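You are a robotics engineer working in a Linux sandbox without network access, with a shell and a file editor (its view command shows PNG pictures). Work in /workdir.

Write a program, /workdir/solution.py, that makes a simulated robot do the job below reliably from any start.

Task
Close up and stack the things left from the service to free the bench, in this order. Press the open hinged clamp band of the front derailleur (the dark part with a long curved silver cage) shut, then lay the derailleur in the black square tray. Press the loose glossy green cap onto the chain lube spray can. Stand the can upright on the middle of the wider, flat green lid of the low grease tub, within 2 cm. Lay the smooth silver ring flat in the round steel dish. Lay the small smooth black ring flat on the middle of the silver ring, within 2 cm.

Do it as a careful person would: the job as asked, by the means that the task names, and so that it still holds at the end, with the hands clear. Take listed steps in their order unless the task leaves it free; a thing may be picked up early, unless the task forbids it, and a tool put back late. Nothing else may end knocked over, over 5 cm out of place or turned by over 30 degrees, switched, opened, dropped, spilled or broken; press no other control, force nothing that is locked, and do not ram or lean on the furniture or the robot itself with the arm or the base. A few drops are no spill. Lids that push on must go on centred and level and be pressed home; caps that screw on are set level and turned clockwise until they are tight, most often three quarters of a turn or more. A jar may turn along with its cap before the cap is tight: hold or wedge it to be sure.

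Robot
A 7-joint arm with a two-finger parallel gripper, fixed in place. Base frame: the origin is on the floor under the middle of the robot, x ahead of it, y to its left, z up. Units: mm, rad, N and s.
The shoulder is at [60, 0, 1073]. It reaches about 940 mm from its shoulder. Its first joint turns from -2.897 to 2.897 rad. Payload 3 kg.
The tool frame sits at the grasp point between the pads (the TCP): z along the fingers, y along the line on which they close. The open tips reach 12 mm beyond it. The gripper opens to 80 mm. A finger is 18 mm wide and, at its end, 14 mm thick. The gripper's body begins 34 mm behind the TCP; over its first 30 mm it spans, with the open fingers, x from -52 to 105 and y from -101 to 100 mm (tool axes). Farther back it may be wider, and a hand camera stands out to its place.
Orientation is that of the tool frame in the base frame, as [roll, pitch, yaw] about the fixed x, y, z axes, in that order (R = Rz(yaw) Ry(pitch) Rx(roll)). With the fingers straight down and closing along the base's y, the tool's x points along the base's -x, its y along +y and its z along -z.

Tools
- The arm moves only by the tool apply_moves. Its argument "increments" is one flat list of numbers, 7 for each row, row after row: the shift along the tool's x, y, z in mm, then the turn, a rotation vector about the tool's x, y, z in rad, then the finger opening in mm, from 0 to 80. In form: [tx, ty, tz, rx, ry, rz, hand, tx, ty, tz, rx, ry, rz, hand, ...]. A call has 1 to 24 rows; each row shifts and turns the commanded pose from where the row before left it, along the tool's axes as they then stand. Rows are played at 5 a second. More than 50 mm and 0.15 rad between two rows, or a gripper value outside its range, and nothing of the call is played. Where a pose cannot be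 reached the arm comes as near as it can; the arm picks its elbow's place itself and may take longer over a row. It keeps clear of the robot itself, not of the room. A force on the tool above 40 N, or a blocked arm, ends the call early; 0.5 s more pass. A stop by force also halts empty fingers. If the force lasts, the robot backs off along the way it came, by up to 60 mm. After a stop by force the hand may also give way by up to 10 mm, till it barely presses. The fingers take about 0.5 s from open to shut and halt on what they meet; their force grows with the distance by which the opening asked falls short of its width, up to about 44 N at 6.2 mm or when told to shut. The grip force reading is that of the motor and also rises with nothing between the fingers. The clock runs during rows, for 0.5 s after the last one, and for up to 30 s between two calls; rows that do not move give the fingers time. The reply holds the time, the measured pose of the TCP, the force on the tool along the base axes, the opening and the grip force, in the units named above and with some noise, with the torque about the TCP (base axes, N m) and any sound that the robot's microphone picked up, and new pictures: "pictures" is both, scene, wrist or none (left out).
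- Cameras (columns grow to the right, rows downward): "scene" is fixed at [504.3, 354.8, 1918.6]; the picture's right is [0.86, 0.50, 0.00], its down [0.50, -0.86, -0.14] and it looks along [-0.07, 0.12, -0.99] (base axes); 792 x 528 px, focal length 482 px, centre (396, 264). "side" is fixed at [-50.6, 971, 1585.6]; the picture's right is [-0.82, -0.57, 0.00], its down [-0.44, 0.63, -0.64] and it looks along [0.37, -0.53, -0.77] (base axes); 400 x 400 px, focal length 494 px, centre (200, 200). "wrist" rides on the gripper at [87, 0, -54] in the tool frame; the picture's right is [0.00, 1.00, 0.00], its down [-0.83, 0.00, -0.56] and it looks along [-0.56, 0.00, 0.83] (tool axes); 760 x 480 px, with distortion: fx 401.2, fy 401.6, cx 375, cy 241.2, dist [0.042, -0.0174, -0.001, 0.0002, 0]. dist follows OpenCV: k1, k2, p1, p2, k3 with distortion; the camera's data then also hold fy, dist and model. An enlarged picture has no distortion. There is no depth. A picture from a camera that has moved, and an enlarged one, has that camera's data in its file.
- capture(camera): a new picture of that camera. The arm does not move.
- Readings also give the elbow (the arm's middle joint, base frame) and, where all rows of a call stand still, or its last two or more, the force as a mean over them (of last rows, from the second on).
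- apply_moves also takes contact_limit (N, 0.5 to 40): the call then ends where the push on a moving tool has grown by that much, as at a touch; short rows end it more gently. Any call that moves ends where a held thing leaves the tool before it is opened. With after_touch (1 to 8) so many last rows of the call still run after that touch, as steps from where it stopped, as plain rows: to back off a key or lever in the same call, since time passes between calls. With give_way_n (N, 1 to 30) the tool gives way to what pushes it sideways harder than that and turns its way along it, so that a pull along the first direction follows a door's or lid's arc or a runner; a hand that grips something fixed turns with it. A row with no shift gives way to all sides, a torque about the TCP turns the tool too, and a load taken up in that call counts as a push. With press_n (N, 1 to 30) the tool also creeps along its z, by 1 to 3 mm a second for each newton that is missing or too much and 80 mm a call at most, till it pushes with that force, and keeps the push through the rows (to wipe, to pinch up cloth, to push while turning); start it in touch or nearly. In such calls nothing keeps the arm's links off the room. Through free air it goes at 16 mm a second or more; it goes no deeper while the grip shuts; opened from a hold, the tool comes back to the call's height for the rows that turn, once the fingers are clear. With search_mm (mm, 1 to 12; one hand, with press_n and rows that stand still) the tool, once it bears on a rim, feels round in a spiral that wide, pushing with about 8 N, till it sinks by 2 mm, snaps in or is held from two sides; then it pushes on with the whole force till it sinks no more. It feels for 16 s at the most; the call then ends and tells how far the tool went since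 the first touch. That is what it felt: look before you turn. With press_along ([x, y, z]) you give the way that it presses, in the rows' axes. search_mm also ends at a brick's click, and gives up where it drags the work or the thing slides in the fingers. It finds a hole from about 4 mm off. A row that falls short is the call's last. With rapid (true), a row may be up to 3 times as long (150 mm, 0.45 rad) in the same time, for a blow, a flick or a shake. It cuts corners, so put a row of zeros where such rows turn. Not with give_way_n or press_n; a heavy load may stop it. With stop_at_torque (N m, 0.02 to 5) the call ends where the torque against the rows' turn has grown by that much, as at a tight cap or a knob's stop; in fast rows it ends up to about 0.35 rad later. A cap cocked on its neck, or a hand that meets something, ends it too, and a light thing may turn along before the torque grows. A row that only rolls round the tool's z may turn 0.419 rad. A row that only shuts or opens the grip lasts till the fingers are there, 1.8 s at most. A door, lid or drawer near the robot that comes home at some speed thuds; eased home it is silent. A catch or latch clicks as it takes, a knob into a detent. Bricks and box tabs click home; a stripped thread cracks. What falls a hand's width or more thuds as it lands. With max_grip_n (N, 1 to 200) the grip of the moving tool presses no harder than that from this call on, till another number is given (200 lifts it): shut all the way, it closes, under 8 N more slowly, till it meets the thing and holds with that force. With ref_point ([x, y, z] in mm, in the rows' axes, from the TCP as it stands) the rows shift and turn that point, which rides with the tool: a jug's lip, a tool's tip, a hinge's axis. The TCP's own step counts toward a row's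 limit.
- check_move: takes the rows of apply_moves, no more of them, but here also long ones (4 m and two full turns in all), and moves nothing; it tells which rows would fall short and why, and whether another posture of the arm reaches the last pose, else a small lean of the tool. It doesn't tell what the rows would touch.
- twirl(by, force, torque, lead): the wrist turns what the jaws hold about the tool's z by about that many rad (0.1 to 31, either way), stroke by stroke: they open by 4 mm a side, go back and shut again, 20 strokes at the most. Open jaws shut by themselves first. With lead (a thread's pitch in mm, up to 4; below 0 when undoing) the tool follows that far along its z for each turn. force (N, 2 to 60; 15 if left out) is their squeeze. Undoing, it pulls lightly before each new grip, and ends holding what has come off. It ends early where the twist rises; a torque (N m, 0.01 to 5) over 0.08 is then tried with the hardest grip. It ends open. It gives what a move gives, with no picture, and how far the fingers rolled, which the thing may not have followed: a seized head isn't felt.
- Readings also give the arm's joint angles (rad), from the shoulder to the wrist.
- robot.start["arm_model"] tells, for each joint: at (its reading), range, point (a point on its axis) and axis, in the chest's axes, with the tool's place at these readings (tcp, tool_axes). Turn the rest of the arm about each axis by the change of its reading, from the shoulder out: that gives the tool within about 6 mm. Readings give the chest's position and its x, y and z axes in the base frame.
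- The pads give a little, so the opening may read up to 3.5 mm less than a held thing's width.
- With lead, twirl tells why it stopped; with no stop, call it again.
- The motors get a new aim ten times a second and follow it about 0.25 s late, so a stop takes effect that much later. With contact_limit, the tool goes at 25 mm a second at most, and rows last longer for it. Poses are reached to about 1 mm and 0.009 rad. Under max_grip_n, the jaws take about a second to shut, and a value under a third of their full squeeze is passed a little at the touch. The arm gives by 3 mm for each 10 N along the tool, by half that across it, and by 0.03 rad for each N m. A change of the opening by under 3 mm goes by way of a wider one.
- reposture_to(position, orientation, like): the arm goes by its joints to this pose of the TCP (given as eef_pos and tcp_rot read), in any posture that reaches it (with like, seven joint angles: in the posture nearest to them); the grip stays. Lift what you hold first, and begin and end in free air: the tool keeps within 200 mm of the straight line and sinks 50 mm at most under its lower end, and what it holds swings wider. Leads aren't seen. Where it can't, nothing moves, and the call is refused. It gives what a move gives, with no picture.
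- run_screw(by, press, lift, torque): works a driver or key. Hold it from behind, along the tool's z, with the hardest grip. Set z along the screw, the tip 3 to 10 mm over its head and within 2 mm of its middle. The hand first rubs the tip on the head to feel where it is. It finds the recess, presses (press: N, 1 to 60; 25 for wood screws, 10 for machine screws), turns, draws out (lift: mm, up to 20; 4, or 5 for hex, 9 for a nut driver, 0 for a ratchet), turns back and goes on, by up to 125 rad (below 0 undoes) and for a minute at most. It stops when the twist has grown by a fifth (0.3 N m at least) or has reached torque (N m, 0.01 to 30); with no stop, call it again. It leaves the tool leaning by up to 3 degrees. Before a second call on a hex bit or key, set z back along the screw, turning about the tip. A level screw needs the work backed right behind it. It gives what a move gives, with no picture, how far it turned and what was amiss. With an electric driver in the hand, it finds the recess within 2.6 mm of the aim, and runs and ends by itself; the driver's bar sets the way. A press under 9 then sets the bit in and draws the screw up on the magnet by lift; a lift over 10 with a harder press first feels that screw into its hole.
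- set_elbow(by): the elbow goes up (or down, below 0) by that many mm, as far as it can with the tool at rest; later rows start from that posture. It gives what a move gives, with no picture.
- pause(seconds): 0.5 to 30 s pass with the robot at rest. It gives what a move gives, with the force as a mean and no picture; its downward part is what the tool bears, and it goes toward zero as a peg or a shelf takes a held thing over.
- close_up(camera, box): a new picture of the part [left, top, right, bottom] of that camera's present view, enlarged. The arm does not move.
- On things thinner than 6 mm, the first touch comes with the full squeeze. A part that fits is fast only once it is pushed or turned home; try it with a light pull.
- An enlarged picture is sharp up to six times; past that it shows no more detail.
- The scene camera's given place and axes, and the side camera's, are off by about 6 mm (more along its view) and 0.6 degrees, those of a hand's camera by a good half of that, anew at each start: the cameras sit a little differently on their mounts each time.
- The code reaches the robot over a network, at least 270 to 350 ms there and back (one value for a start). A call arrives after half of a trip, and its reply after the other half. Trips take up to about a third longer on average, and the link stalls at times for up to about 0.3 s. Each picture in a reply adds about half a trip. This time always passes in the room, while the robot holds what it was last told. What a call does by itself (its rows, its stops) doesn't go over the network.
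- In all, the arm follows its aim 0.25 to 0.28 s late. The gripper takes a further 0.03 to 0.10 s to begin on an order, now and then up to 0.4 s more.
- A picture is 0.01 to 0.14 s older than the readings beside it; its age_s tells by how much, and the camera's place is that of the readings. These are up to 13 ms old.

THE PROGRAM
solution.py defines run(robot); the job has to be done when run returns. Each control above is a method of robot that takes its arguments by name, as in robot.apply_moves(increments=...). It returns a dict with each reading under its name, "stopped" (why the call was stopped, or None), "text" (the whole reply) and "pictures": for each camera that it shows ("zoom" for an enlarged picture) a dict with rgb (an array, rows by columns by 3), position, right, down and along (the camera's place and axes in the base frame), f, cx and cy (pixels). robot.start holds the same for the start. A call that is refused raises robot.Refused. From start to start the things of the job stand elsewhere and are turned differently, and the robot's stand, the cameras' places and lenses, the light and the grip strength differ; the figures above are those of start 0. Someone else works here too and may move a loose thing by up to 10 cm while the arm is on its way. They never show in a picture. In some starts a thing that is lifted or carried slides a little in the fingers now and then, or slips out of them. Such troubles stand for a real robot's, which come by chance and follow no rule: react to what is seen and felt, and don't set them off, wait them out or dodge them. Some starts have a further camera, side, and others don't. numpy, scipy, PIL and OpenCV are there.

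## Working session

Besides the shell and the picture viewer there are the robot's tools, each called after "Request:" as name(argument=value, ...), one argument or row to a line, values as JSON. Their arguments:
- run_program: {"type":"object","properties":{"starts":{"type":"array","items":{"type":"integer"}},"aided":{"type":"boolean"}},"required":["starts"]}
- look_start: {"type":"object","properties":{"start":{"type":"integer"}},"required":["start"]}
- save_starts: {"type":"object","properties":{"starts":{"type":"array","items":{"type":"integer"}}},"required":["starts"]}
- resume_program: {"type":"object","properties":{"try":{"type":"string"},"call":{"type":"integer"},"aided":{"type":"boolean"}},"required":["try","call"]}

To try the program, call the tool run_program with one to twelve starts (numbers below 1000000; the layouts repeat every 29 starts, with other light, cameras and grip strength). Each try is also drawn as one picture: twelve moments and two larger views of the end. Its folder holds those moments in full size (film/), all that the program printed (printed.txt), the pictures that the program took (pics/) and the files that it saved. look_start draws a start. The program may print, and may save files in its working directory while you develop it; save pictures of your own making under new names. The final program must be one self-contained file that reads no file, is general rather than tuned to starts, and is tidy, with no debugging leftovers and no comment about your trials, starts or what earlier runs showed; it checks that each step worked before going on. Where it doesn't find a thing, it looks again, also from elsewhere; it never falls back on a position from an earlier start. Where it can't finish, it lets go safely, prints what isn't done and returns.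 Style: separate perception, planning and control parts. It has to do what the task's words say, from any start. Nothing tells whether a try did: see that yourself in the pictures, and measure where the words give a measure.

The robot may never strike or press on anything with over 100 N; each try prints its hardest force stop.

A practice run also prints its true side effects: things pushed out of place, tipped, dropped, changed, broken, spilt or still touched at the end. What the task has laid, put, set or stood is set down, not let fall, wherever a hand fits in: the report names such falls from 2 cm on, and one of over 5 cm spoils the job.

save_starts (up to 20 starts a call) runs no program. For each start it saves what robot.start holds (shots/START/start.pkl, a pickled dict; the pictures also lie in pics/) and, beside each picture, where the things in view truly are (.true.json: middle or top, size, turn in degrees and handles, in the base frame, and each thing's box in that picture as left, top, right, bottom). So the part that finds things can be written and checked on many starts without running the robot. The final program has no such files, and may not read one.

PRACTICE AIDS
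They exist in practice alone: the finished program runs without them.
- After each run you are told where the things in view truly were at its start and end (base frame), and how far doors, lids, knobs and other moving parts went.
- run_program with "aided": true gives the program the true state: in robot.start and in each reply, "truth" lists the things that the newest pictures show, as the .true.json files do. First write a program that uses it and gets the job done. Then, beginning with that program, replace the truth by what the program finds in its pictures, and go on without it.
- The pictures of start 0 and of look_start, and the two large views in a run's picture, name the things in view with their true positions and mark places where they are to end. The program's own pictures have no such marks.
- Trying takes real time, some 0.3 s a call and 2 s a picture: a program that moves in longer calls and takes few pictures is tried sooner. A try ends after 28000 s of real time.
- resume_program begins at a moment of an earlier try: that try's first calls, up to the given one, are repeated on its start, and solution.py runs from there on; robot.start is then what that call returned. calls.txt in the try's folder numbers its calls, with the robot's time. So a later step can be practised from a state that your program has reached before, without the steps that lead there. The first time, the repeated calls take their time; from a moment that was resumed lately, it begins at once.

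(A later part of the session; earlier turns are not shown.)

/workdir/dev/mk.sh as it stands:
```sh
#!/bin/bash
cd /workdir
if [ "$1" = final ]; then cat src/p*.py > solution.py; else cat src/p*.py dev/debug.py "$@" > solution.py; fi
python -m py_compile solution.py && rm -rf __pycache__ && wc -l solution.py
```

```bash
cd /workdir && cat src/p3_control.py; cat dev/debug.py
```

```text
# ======================================================================================
# Control: moving the arm, looking with its camera, taking things and setting them down
# ======================================================================================

FREE_PACE, CARRY_PACE, GUARDED_PACE, TOUCH_PACE = 42.0, 25.0, 4.5, 1.5  # mm a row
LIGHT_GRIP, FULL_GRIP = 6.0, 200.0
SLIDE = 18.0  # How far a load may have slid in the fingers unseen.


class Setback(Exception):
    """Something went otherwise than planned; the step may be tried again."""


class Missing(Exception):
    """A thing of the job was not found anywhere."""


class Arm:
    """The robot's moves, each reckoned from the pose that it last reported."""

    def __init__(self, robot, model):
        self.robot, self.model, self.jaws = robot, model, 80.0
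        self.read(robot.start)

    def read(self, reply):
        self.reply, self.opening = reply, reply["opening"]
        self.pose = Pose(reply["eef_pos"], Rotation.from_euler("xyz", reply["tcp_rot"]).as_matrix())

    def call(self, control, **arguments):
        try:
            self.read(control(**arguments))
        except self.robot.Refused as refusal:
            raise Setback(f"the robot refused a move: {refusal}") from refusal

    def play(self, poses, limit=None, **options):
        """Go through the poses. With a force limit, tells whether a touch ended the move."""
        rows = [[*a.local(b.p), *rotvec(a.R.T @ b.R), self.jaws] for a, b in zip([self.pose] + poses, poses)]
        if limit:
            options["contact_limit"] = limit
        for k in range(0, len(rows), 24):
            self.call(self.robot.apply_moves, increments=np.ravel(rows[k:k + 24]).tolist(), **options)
            stopped = self.reply["stopped"]
            if stopped and limit and "force" in stopped:
                return True
            if stopped:
                raise Setback(stopped)
        if self.pose.gap(poses[-1])[0] > 15:
            raise Setback("the arm fell short of its aim")
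        return False

    def move(self, goal, pace):
        if np.max(np.array(self.pose.gap(goal)) / [0.5, 0.005]) > 1:
            self.play(self.model.leg(self.pose, goal, pace))

    def feel(self, goal, limit, pace=GUARDED_PACE):
        """Go slowly to the goal or to a touch; tells whether it touched."""
        shift, turn = self.pose.gap(goal)
        count = max(1, math.ceil(shift / pace), math.ceil(turn / 0.05))
        return self.play(self.model.between(self.pose, goal, np.arange(1, count + 1) / count), limit)

    def creep(self, goal):
        """Go slowly to a goal in free air."""
        if self.feel(goal, 7.0) and self.feel(goal, 7.0):
            raise Setback("the hand met something on its way")

    def settle(self, goal):
        """Creep to the goal, and correct what is left of the error."""
        for _ in range(3):
            self.creep(goal)
            if np.max(np.array(self.pose.gap(goal)) / [1.0, 0.01]) < 1:
                break

    def untwist(self):
        """Long moves let the elbow drift aside till the first joint runs out; bring it back up."""
        if abs(self.reply["joint angles"][2]) > 0.5:
            self.call(self.robot.set_elbow, by=150)
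        angles = self.model.solve(self.pose) if abs(self.reply["joint angles"][2]) > 0.3 else None
        if angles is not None:
            with contextlib.suppress(self.robot.Refused):
                self.read(self.robot.reposture_to(position=self.reply["eef_pos"], orientation=self.reply["tcp_rot"],
                                                  like=angles.tolist()))

    def set_jaws(self, opening, force=FULL_GRIP):
        self.jaws = min(float(opening), 80.0)
        self.play([self.pose] * 3, max_grip_n=force)

    def weight(self):
        self.call(self.robot.pause, seconds=2.0)
        return -self.reply["force"][2]

    def heard(self, sound):
        return any(line.startswith("heard") and sound in line for line in self.reply["text"].splitlines())


class Handler:
    """Finds things with the cameras, and takes and places them under the hand camera's eye."""

    def __init__(self, robot):
        self.robot, self.bench = robot, Bench()
        self.model = ArmModel(robot.start)
        self.planner, self.arm = Planner(self.model, self.bench), Arm(robot, self.model)
        self.camera = self.arm.pose.inverse() @ camera_pose(robot.start["pictures"]["wrist"])
        self.fixed_cameras = [name for name in ("scene", "side") if name in robot.start["pictures"]]
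        self.mount, self.hold, self.dropped = None, None, set()
        self.view, self.view_reply, self.found_in = None, None, {}

    # ------------------------------------------------------------------------ moving

    def travel(self, goal):
        """Go up, across and down to the goal; down by feel where something near stands higher."""
        arm, pace = self.arm, CARRY_PACE if self.hold else FREE_PACE
        if flat_distance(arm.pose.p, goal.p) > 15 or arm.pose.gap(goal)[1] > 0.2:
            height = self.planner.crossing_height(arm.pose, goal, arm.opening, self.hold)
            for pose in (arm.pose, goal):
                arm.move(pose.at_height(max(pose.p[2], height)), pace)
                if self.hold is None:
                    arm.untwist()
        near = self.planner.surroundings(goal.p, 220)[:-1]
        clear = near[:, 2].max() + 25 if len(near) else 0
        if goal.p[2] < min(clear, arm.pose.p[2]):
            arm.move(goal.at_height(min(clear, arm.pose.p[2])), CARRY_PACE)
            arm.creep(goal)
        else:
            arm.move(goal, CARRY_PACE if goal.p[2] < arm.pose.p[2] else pace)
        self.check_hold()

    def rise(self):
        self.travel(self.arm.pose.at_height(max(self.arm.pose.p[2], self.bench.height + TRAVEL_HEIGHT)))

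    @staticmethod
    def chosen(plan, what):
        if math.isinf(plan[0]):
            raise Setback(f"the arm has no clear way to {what}")
        return plan[1]

    # ------------------------------------------------------------------------ looking

    def look(self):
        """The hand camera's picture from here, with the fingers and what they hold left out.

        The camera's place is reckoned from the tool's reading, so that sight and moves agree.
        """
        if self.view_reply is not self.arm.reply:
            picture = self.robot.capture(camera="wrist")["pictures"]["wrist"]
            tool = Pose(self.arm.pose.p, camera_pose(picture).R @ self.camera.R.T)
            view = View(picture, tool @ self.camera, self.mount)
            for hull in finger_hulls(self.arm.opening):
                view.hide(tool.world(hull))
            if self.hold:
                held = tool @ self.hold.pose
                if isinstance(self.hold.shape, Turned):
                    held = held_pose(view, self.hold.shape, held, tool)
                    self.hold.pose = tool.inverse() @ held
                for part in self.hold.shape.parts:
                    view.hide(held.world(part))
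            self.view, self.view_reply = view, self.arm.reply
        return self.view

    def aim_camera(self, point, side=None):
        """Bring the point into view; tells whether the arm could."""
        plan = self.planner.view_of(point, self.camera, self.arm.pose, self.hold, side)
        if not math.isinf(plan[0]):
            self.travel(plan[1])
        return not math.isinf(plan[0])

    def survey(self, shapes):
        """Take leads from the start's pictures, calibrate the hand camera, and confirm each thing with it."""
        views = [View(self.robot.start["pictures"][name]) for name in ("scene", "wrist")]
        for shape in shapes:
            for view in views:
                leads = self.bench.leads(view, shape, self.model.shoulder, REACH)
                if leads and leads[0].match + leads[0].score > 1.25:
                    self.bench.poses[shape] = leads[0].pose
                    break
        self.calibrate_camera()
        for shape in shapes:
            try:
                self.find(shape)
            except (Missing, Setback) as reason:
                print(f"survey: {reason}")
                self.bench.poses.pop(shape, None)

    def calibrate_camera(self):
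        for point in self.planner.calibration_points():
            views = []
            for pose in self.planner.calibration_views(point, self.camera):
                try:
                    self.travel(pose)
                except Setback as setback:
                    print(f"calibration: {setback}")
                views.append(self.look())
            result = calibrate(views, point)
            if result:
                self.mount = result[0]
                self.bench.set_height(result[1])
                return
        raise Setback("the hand camera could not be calibrated")

    def places_to_look(self, shape):
        """Points, and sides to see them from: where it was last, where the fixed cameras show it, and everywhere."""
        last = self.bench.poses.get(shape)
        if last is not None:
            yield last.p, None
        if last is not None and shape in self.bench.homes and shape in SURE_FROM_TWO_SIDES:
            self.bench.upset.add(shape)
            yield from ((last.p + 70 * heading(bearing), heading(bearing)) for bearing in BEARINGS[::4])
        for _ in range(2):
            for name in self.fixed_cameras:
                view = View(self.robot.capture(camera=name)["pictures"][name])
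                for lead in self.bench.leads(view, shape, self.model.shoulder, REACH)[:3]:
                    yield lead.pose.p, None
            self.aim_camera(max(self.planner.sweep()[:12], key=lambda point: flat_distance(point, self.arm.pose.p)))
        yield from itertools.product(self.planner.sweep(), [None])

    def in_view(self, shape):
        """Whether the camera, from where it is, has the whole of the thing's known place near it."""
        if shape not in self.bench.poses:
            return False
        points = (self.arm.pose @ self.camera).local(self.bench.poses[shape].world(shape.hull))
        slopes = points[:, :2] / np.maximum(points[:, 2:], 1)
        return points[:, 2].max() < 480 and np.all(np.abs(slopes + [0, 0.13]) < [0.8, 0.42])

    def see(self, shape, around):
        """The thing's pose if most of it shows from here, else None."""
        if shape in self.bench.upset:
            pose = self.see_from_two_sides(shape, around)
        else:
            pose = self.bench.recognise(self.look(), shape, around, 170)
        if pose is None or shape_support(self.view, shape, pose)[1] < 0.5:
            return None
        self.found_in[shape] = self.view
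        return pose

    def see_from_two_sides(self, shape, around):
        """The pose of a thing that may lie in any way: each good lead is also looked at along its length."""
        first = self.look()
        needed = SURE_FROM_TWO_SIDES[shape] - 0.06
        leads = [s for s in self.bench.leads(first, shape, around, 170) if s.match > needed]
        while leads:
            middle, along = leads[0].middle, heading(leads[0].pose.bearing)
            near = [s for s in leads if flat_distance(s.middle, middle) < shape.radius]
            leads = [s for s in leads if s not in near]
            if self.aim_camera(middle, along if along @ (middle - first.pose.p) > 0 else -along):
                guesses = [near[:4], self.bench.leads(self.look(), shape, middle, 50)[:3]]
                pose = self.bench.locate([first, self.view], shape, guesses)
                if pose is not None:
                    return pose
        return None

    def find(self, shape):
        """The thing's pose, from a fresh picture of the hand camera."""
        pose = self.see(shape, self.bench.poses[shape].p) if self.in_view(shape) else None
        places = self.places_to_look(shape)
        while pose is None:
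            point, side = next(places, (None, None))
            if point is None:
                raise Missing(f"the {shape.name} was not found")
            if self.aim_camera(point + UP * shape.height / 2, side):
                pose = self.see(shape, point)
        return pose

    def approach(self, shape, plan, rise):
        """Hover over the planned tool pose, and give that pose as it is after a last look.

        A thing that does not show from there, yet is found again where it was, is only hidden.
        """
        hidden = False
        for _ in range(5):
            expected, goal = self.bench.poses[shape], self.chosen(plan(), f"the {shape.name}")
            held = self.hold.pose if self.hold else Pose()
            self.travel(self.planner.lookout(goal, rise, self.hold))
            seen = self.bench.recognise(self.look(), shape, expected.p, 130) or (expected if hidden else None)
            if seen is not None:
                slide = held @ self.hold.pose.inverse() if self.hold else Pose()
                fitted = seen @ expected.inverse() @ goal @ slide
                if np.max(np.array(fitted.gap(goal)) / [10, 0.12]) < 1:
                    return fitted
            if seen is None or flat_distance(seen.p, expected.p) > 10:
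                hidden = self.find(shape).gap(expected)[0] < 4
        raise Setback(f"the {shape.name} was not where it had just been seen")

    # ------------------------------------------------------------------------ handling

    def litter_around(self, shape, half=80):
        pose = self.bench.poses[shape]
        view = self.found_in[shape].without(pose.world(shape.hull), 6)
        return clutter(view, np.append(pose.world(UP * shape.height / 2)[:2], self.bench.heights(shape)[0] + 4), half)

    def take(self, shape, place, rise):
        """Take the thing with a grip that also suits the way of placing it.

        A round one that has fallen, or is hemmed in, is first stood where it was at the start.
        """
        for _ in range(6):
            pose, round_thing = self.find(shape), isinstance(shape, Turned)
            if not (round_thing and pose.tilt > 0.7) and self.grasp(shape, GRIPS[shape], place, rise):
                return
            at_home = self.bench.stands(shape) and flat_distance(pose.p, self.bench.homes[shape].p) < 20
            if at_home or not round_thing or not self.stand_up(shape):
                break
        raise Setback(f"the arm cannot both take and place the {shape.name}")

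    def grasp(self, shape, grips, place, rise=55):
        """Take the thing with the best of the grips and lift it a little; tells whether any of them served."""
        arm = self.arm
        grip = self.planner.grip(shape, grips, place, arm.pose)
        if grip is None:
            return False
        arm.jaws = grip.opening
        goal = self.approach(shape, lambda: self.planner.pick(shape, grip, arm.pose, self.litter_around(shape)), rise)
        between_pads = unit(UP - goal.R[:, 1] * goal.R[2, 1])
        arm.settle(goal.shifted(between_pads * min(self.bench.heights(shape)[1] + 17 - goal.p[2], 40)))
        if arm.feel(goal, 6.0, 3.0):
            if arm.pose.p[2] > goal.p[2] + 3.5:
                raise Setback(f"the fingers met something on their way to the {shape.name}")
            arm.move(arm.pose.raised(1.0), TOUCH_PACE)
        arm.set_jaws(0, LIGHT_GRIP)
        arm.set_jaws(0, FULL_GRIP)
        if abs(arm.opening - grip.width) > 4:
            raise Setback(f"the fingers did not close on the {shape.name}")
        held = arm.pose.inverse() @ self.bench.poses.pop(shape)
        held = held.shifted([0, grip.tcp.inverse().p[1] - held.p[1], 0])
        if isinstance(shape, Turned):
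            held.R = rot(swing(grip.tcp.R[2], held.axis)) @ grip.tcp.R.T
        self.hold = Hold(shape, grip, held, arm.pose @ held)
        arm.move(arm.pose.raised(15), GUARDED_PACE)
        self.check_hold()
        return True

    def still_holds(self):
        return self.arm.opening > max(self.hold.grip.width - 8, 1.2)

    def check_hold(self):
        if self.hold and not self.still_holds():
            raise Setback(f"the {self.hold.shape.name} left the fingers")

    def set_down(self, goal):
        """Lower the held thing till it rests. More touches level one that sags; one that has slid stays higher."""
        sag = SAG.get(self.hold.shape, 0.0)
        self.arm.settle(goal.raised(SLIDE + 4 + sag))
        for _ in range(3):
            touched = self.arm.feel(goal.raised(-SLIDE), 9.0 if sag else 4.0, TOUCH_PACE)
            self.check_hold()
            if touched and self.arm.pose.p[2] < goal.p[2] + 5:
                return
        if not touched or self.arm.pose.p[2] > goal.p[2] + SLIDE:
            raise Setback(f"the {self.hold.shape.name} did not come to rest where it should")

    def let_go(self, rise):
        """Open the fingers a little and draw the hand up."""
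        arm, opening = self.arm, self.hold.grip.opening
        self.note_release()
        arm.set_jaws(opening)
        arm.move(arm.pose.raised(30), GUARDED_PACE * 2)
        self.travel(arm.pose.raised(rise - 30))

    def note_release(self):
        """Until it is seen again, the thing is taken to be under the hand: standing, unless it was held askew."""
        shape, pose = self.hold.shape, self.arm.pose @ self.hold.pose
        self.bench.poses[shape] = pose if pose.tilt > 0.7 else self.bench.upright(shape, pose)
        if pose.tilt > 0.19:
            self.bench.upset.add(shape)
        self.hold = None

    def put(self, target, place, rise, retreat):
        """Carry the held thing to the target, set it down as place plans it, and let go."""
        goal = self.approach(target, lambda: place(self.hold), rise)
        self.travel(goal.raised(rise))
        self.set_down(goal)
        self.let_go(retreat)

    def stand_up(self, shape):
        """Bring a fallen round thing onto its foot at home, or a step nearer to that; tells whether the arm could."""
        pose, litter, top = self.bench.poses[shape], self.litter_around(shape, 230), shape.height - END_GRIP

        def at_home(hold):
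            return self.planner.righted(hold, self.arm.pose)

        def aside(hold):
            return self.planner.aside(hold, pose, litter, self.arm.pose)

        if shape is CAPPED_CAN:
            return (self.relocate(shape, fallen_grips(shape, pose, [top], [PAD_MIDDLE]), at_home, pose.tilt)
                    or self.relocate(shape, fallen_grips(shape, pose, [80, 105, 55, 30, END_GRIP]), aside))
        middle = shape.height / 2
        heights = [top, END_GRIP, middle] if shape is CAP else [middle, shape.height, shape.height + 4]
        return self.relocate(shape, fallen_grips(shape, pose, heights), at_home)

    def relocate(self, shape, grips, place, hang=0.0):
        """Take the thing, let it swing by the angle hang and set it down; tells whether any of the grips served."""
        if not self.grasp(shape, grips, lambda hold: place(hold.swung(hang))):
            return False
        if hang:
            self.let_hang(hang)
        goal = self.chosen(place(self.hold), f"a place for the {shape.name}")
        self.travel(goal.raised(30))
        self.set_down(goal)
        self.let_go(70)
        return True

    def let_hang(self, angle):
        """Lift a lying thing by its top in a light grip, so that it turns upright between the pads."""
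        arm, shape = self.arm, self.hold.shape
        arm.set_jaws(0, LIGHT_GRIP)
        try:
            arm.move(arm.pose.at_height(self.bench.height + shape.height + 10), 2 * GUARDED_PACE)
            arm.weight()
        finally:
            arm.set_jaws(0, FULL_GRIP)
        self.hold = self.hold.swung(angle)
        self.hold.origin = self.bench.homes[shape]
        self.check_hold()

    def recover(self):
        """After a setback: put back what is still held, open the fingers and rise."""
        for attempt in range(3):
            try:
                self.empty_hand(attempt == 0)
                self.rise()
                return
            except Setback as setback:
                print(f"freeing the hand: {setback}")

    def empty_hand(self, go_back):
        """Set a held thing down where it was taken, or else where it is; note one that is gone."""
        arm, hold = self.arm, self.hold
        arm.weight()
        if hold:
            self.bench.upset.add(hold.shape)
        if hold is None:
            if arm.jaws == 0 and arm.opening > 2:
                arm.set_jaws(arm.opening + 10)
        elif not self.still_holds():
            self.dropped.add(hold.shape)
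            self.note_release()
        else:
            if go_back:
                self.travel(self.chosen(self.planner.back(hold, arm.pose), "where the thing was taken").raised(45))
            arm.feel(arm.pose.raised(self.bench.height - 10 - (arm.pose @ hold.pose).p[2]), 5.0, 3.0)
            self.let_go(60)


# ---------------------------------------------------------------- development logging
import time as _t, pickle as _pk
_LOG = open("log.txt", "w")
_T0 = _t.time()
def _log(*a): print("%5.0f" % (_t.time() - _T0), *a, file=_LOG, flush=True)
_NAMES = {"derailleur": "front derailleur", "black tray": "gear tray", "spray can": "chain lube can", "capped spray can": "chain lube can",
          "grease tub": "grease tub lid", "silver ring": "headset cup", "steel dish": "parts dish", "black ring": "headset spacer", "green cap": "lid"}
_TRUTH = {}; _JOB = []; _MAX_CALLS = [450]
def _f(v, n=1): return "[" + " ".join(("%." + str(n) + "f") % x for x in v) + "]"
class _Spy:
    def __init__(s, r): s.r = r; s.start = r.start; s.Refused = r.Refused; s.n = 0; s.take(r.start)
    def take(s, rep):
        for t in rep.get("truth") or []:
            if t["name"] == "derailleur clamp band":
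                if abs(t["now"] - _TRUTH.get("band", 100)) > 0.9: _log("      band truth", t["now"]); _TRUTH["band"] = t["now"]
            if t["name"] not in _NAMES.values(): continue
            if t["name"] == "gear tray" and "tilt" not in t: continue
            old = _TRUTH.get(t["name"]); _TRUTH[t["name"]] = t
            if "top" in t: t["centre"] = t["top"]
            if old and "centre" in t and "centre" in old and (np.abs(np.array(t["centre"]) - old["centre"]).max() > 3 or abs((t.get("tilt") or 0) - (old.get("tilt") or 0)) > 2):
                far = "eef_pos" in rep and flat_distance(rep["eef_pos"], t["centre"]) > 50
                if _JOB and _JOB[0].handler.hold and _NAMES[_JOB[0].handler.hold.shape.name] == t["name"]: continue
                _log("      TRUTH-MOVED" if far else "      truth", t["name"], t["centre"], t.get("yaw"), "tilt", t.get("tilt"), "was", old["centre"])
    def held(s, rep):
        h = _JOB and _JOB[0].handler.hold
        if not h or "eef_pos" not in rep: return ""
        t = [t for t in rep.get("truth") or [] if t["name"] == _NAMES[h.shape.name]]
        if not t: return ""
        tool = Pose(rep["eef_pos"], Rotation.from_euler("xyz", rep["tcp_rot"]).as_matrix()); b = tool @ h.pose
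        mid = b.world([0, 0, {"derailleur": 18.4, "capped spray can": 81}.get(h.shape.name, h.shape.height / 2)])
        return "| HELD true-tool %s true-belief %s tilt %s/%.0f" % (_f(tool.local(t[0]["centre"]), 0), _f(np.array(t[0]["centre"]) - mid, 0), t[0].get("tilt"), math.degrees(b.tilt))
    def __getattr__(s, name):
        def call(**k):
            if s.n > _MAX_CALLS[0]: raise Missing("development limit on calls")
            rep = getattr(s.r, name)(**k); s.n += 1
            extra = [l for l in rep.get("text", "").splitlines() if l.startswith("heard") or "reach" in l]
            if name == "capture": _log("#%d capture" % s.n, k["camera"], "eef", _f(_JOB[0].arm.pose.p))
            elif "eef_pos" in rep:
                _log("#%d" % s.n, name[:5], "%2d" % (len(k.get("increments", [])) // 7), k.get("contact_limit", ""), "t%.0f" % rep["time_s"], _f(rep["eef_pos"]), "F", _f(rep["force"]), "op", rep["opening"], "q", _f(rep["joint angles"], 1),
                     ("touch" if "as much as was asked" in (rep["stopped"] or "") else "STOP " + rep["stopped"][:200] if rep["stopped"] else ""), *extra, s.held(rep))
            s.take(rep)
            return rep
        return call
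def _wrap(cls, name, show):
    old = getattr(cls, name)
    def new(self, *a, **k):
        out = old(self, *a, **k); show(self, out, *a); return out
    setattr(cls, name, new)
def _seen(bench, out, view, shape, *a):
    if out is None: return _log("   NOT seen", shape.name); 
    t = _TRUTH.get(_NAMES[shape.name]); err = ""
    if t: err = "err " + _f(out.p[:2] - np.array(t.get("centre", t.get("top"))[:2]))
    _log("   seen", shape.name, _f(out.p), "yaw %.0f tilt %.0f" % (math.degrees(out.yaw), math.degrees(out.tilt)), "match %.2f share %.2f" % shape_support(view, shape, out), err)
_wrap(Bench, "recognise", _seen)
def _located(bench, out, views, shape, *a):
    t = _TRUTH.get(_NAMES[shape.name]); true = t and "true %s tilt %s" % (t["centre"], t.get("tilt"))
    if out is None: return _log("   NOT located", shape.name, true)
    _log("   LOCATED", shape.name, _f(out.world(UP * {"derailleur": 18.4, "capped spray can": 81}.get(shape.name, shape.height / 2))), "tilt %.0f" % math.degrees(out.tilt), "stands" * bool(bench.stands(shape)),
         "match", _f([shape_support(v, shape, out)[0] for v in views], 2), "base %.0f" % np.linalg.norm(views[0].pose.p - views[1].pose.p), true)
_wrap(Bench, "locate", _located)
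_wrap(Planner, "grip", lambda p, out, shape, grips, *a: _log("   grip", shape.name, len(grips), out and (_f(out.tcp.p), "rel %.2f" % (math.pi - out.tcp.tilt), "w %.0f" % out.width)))
_wrap(Job, "__init__", lambda j, *a: (_JOB.append(j), _log("   camera", _f(j.handler.camera.p, 2), _f(rotvec(j.handler.camera.R), 5))))
_wrap(Bench, "leads", lambda b, out, view, shape, *a: _log("   leads", shape.name, *[_f(s.pose.p[:2], 0) + "%.2f" % (s.match + s.score) for s in out[:3]]))
_wrap(Handler, "travel", lambda *a: None)
_chosen = Handler.chosen
def _chosen2(plan, what):
    _log("   plan %.2f" % plan[0], what, *([_f(_JOB[0].planner.model.split(plan[1]), 2)] if len(plan) > 1 else [])); return _chosen(plan, what)
Handler.chosen = staticmethod(_chosen2)
def _wrapf(name, show):
    old = globals()[name]
    def new(*a, **k):
        out = old(*a, **k); show(out, *a); return out
    globals()[name] = new
_wrapf("calibrate", lambda out, *a: _log("   calibrate", out and (_f(out[0].p), _f(rotvec(out[0].R), 4), "%.2f" % out[1])))
_wrapf("band_opening", lambda out, *a: _log("   band %.0f" % math.degrees(out)))
_wrapf("held_pose", lambda out, view, shape, expected, tool: _log("   held", shape.name, "shift", _f((out.p - expected.p) @ tool.R), "turn %.3f" % out.gap(expected)[1], "match %.2f -> %.2f" % (shape_support(view, shape, expected)[0], shape_support(view, shape, out)[0])))
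_print = print
def print(*a, **k):
    _print(*a, **k)
    if "file" not in k: _log("PRINT", *a)
_run = run
def run(robot):
    _run(_Spy(robot))
    _log("end")
```

```bash
cd /workdir && cp -r src /tmp/src_v4a && dev/mk.sh
```

```text
2092 solution.py
```

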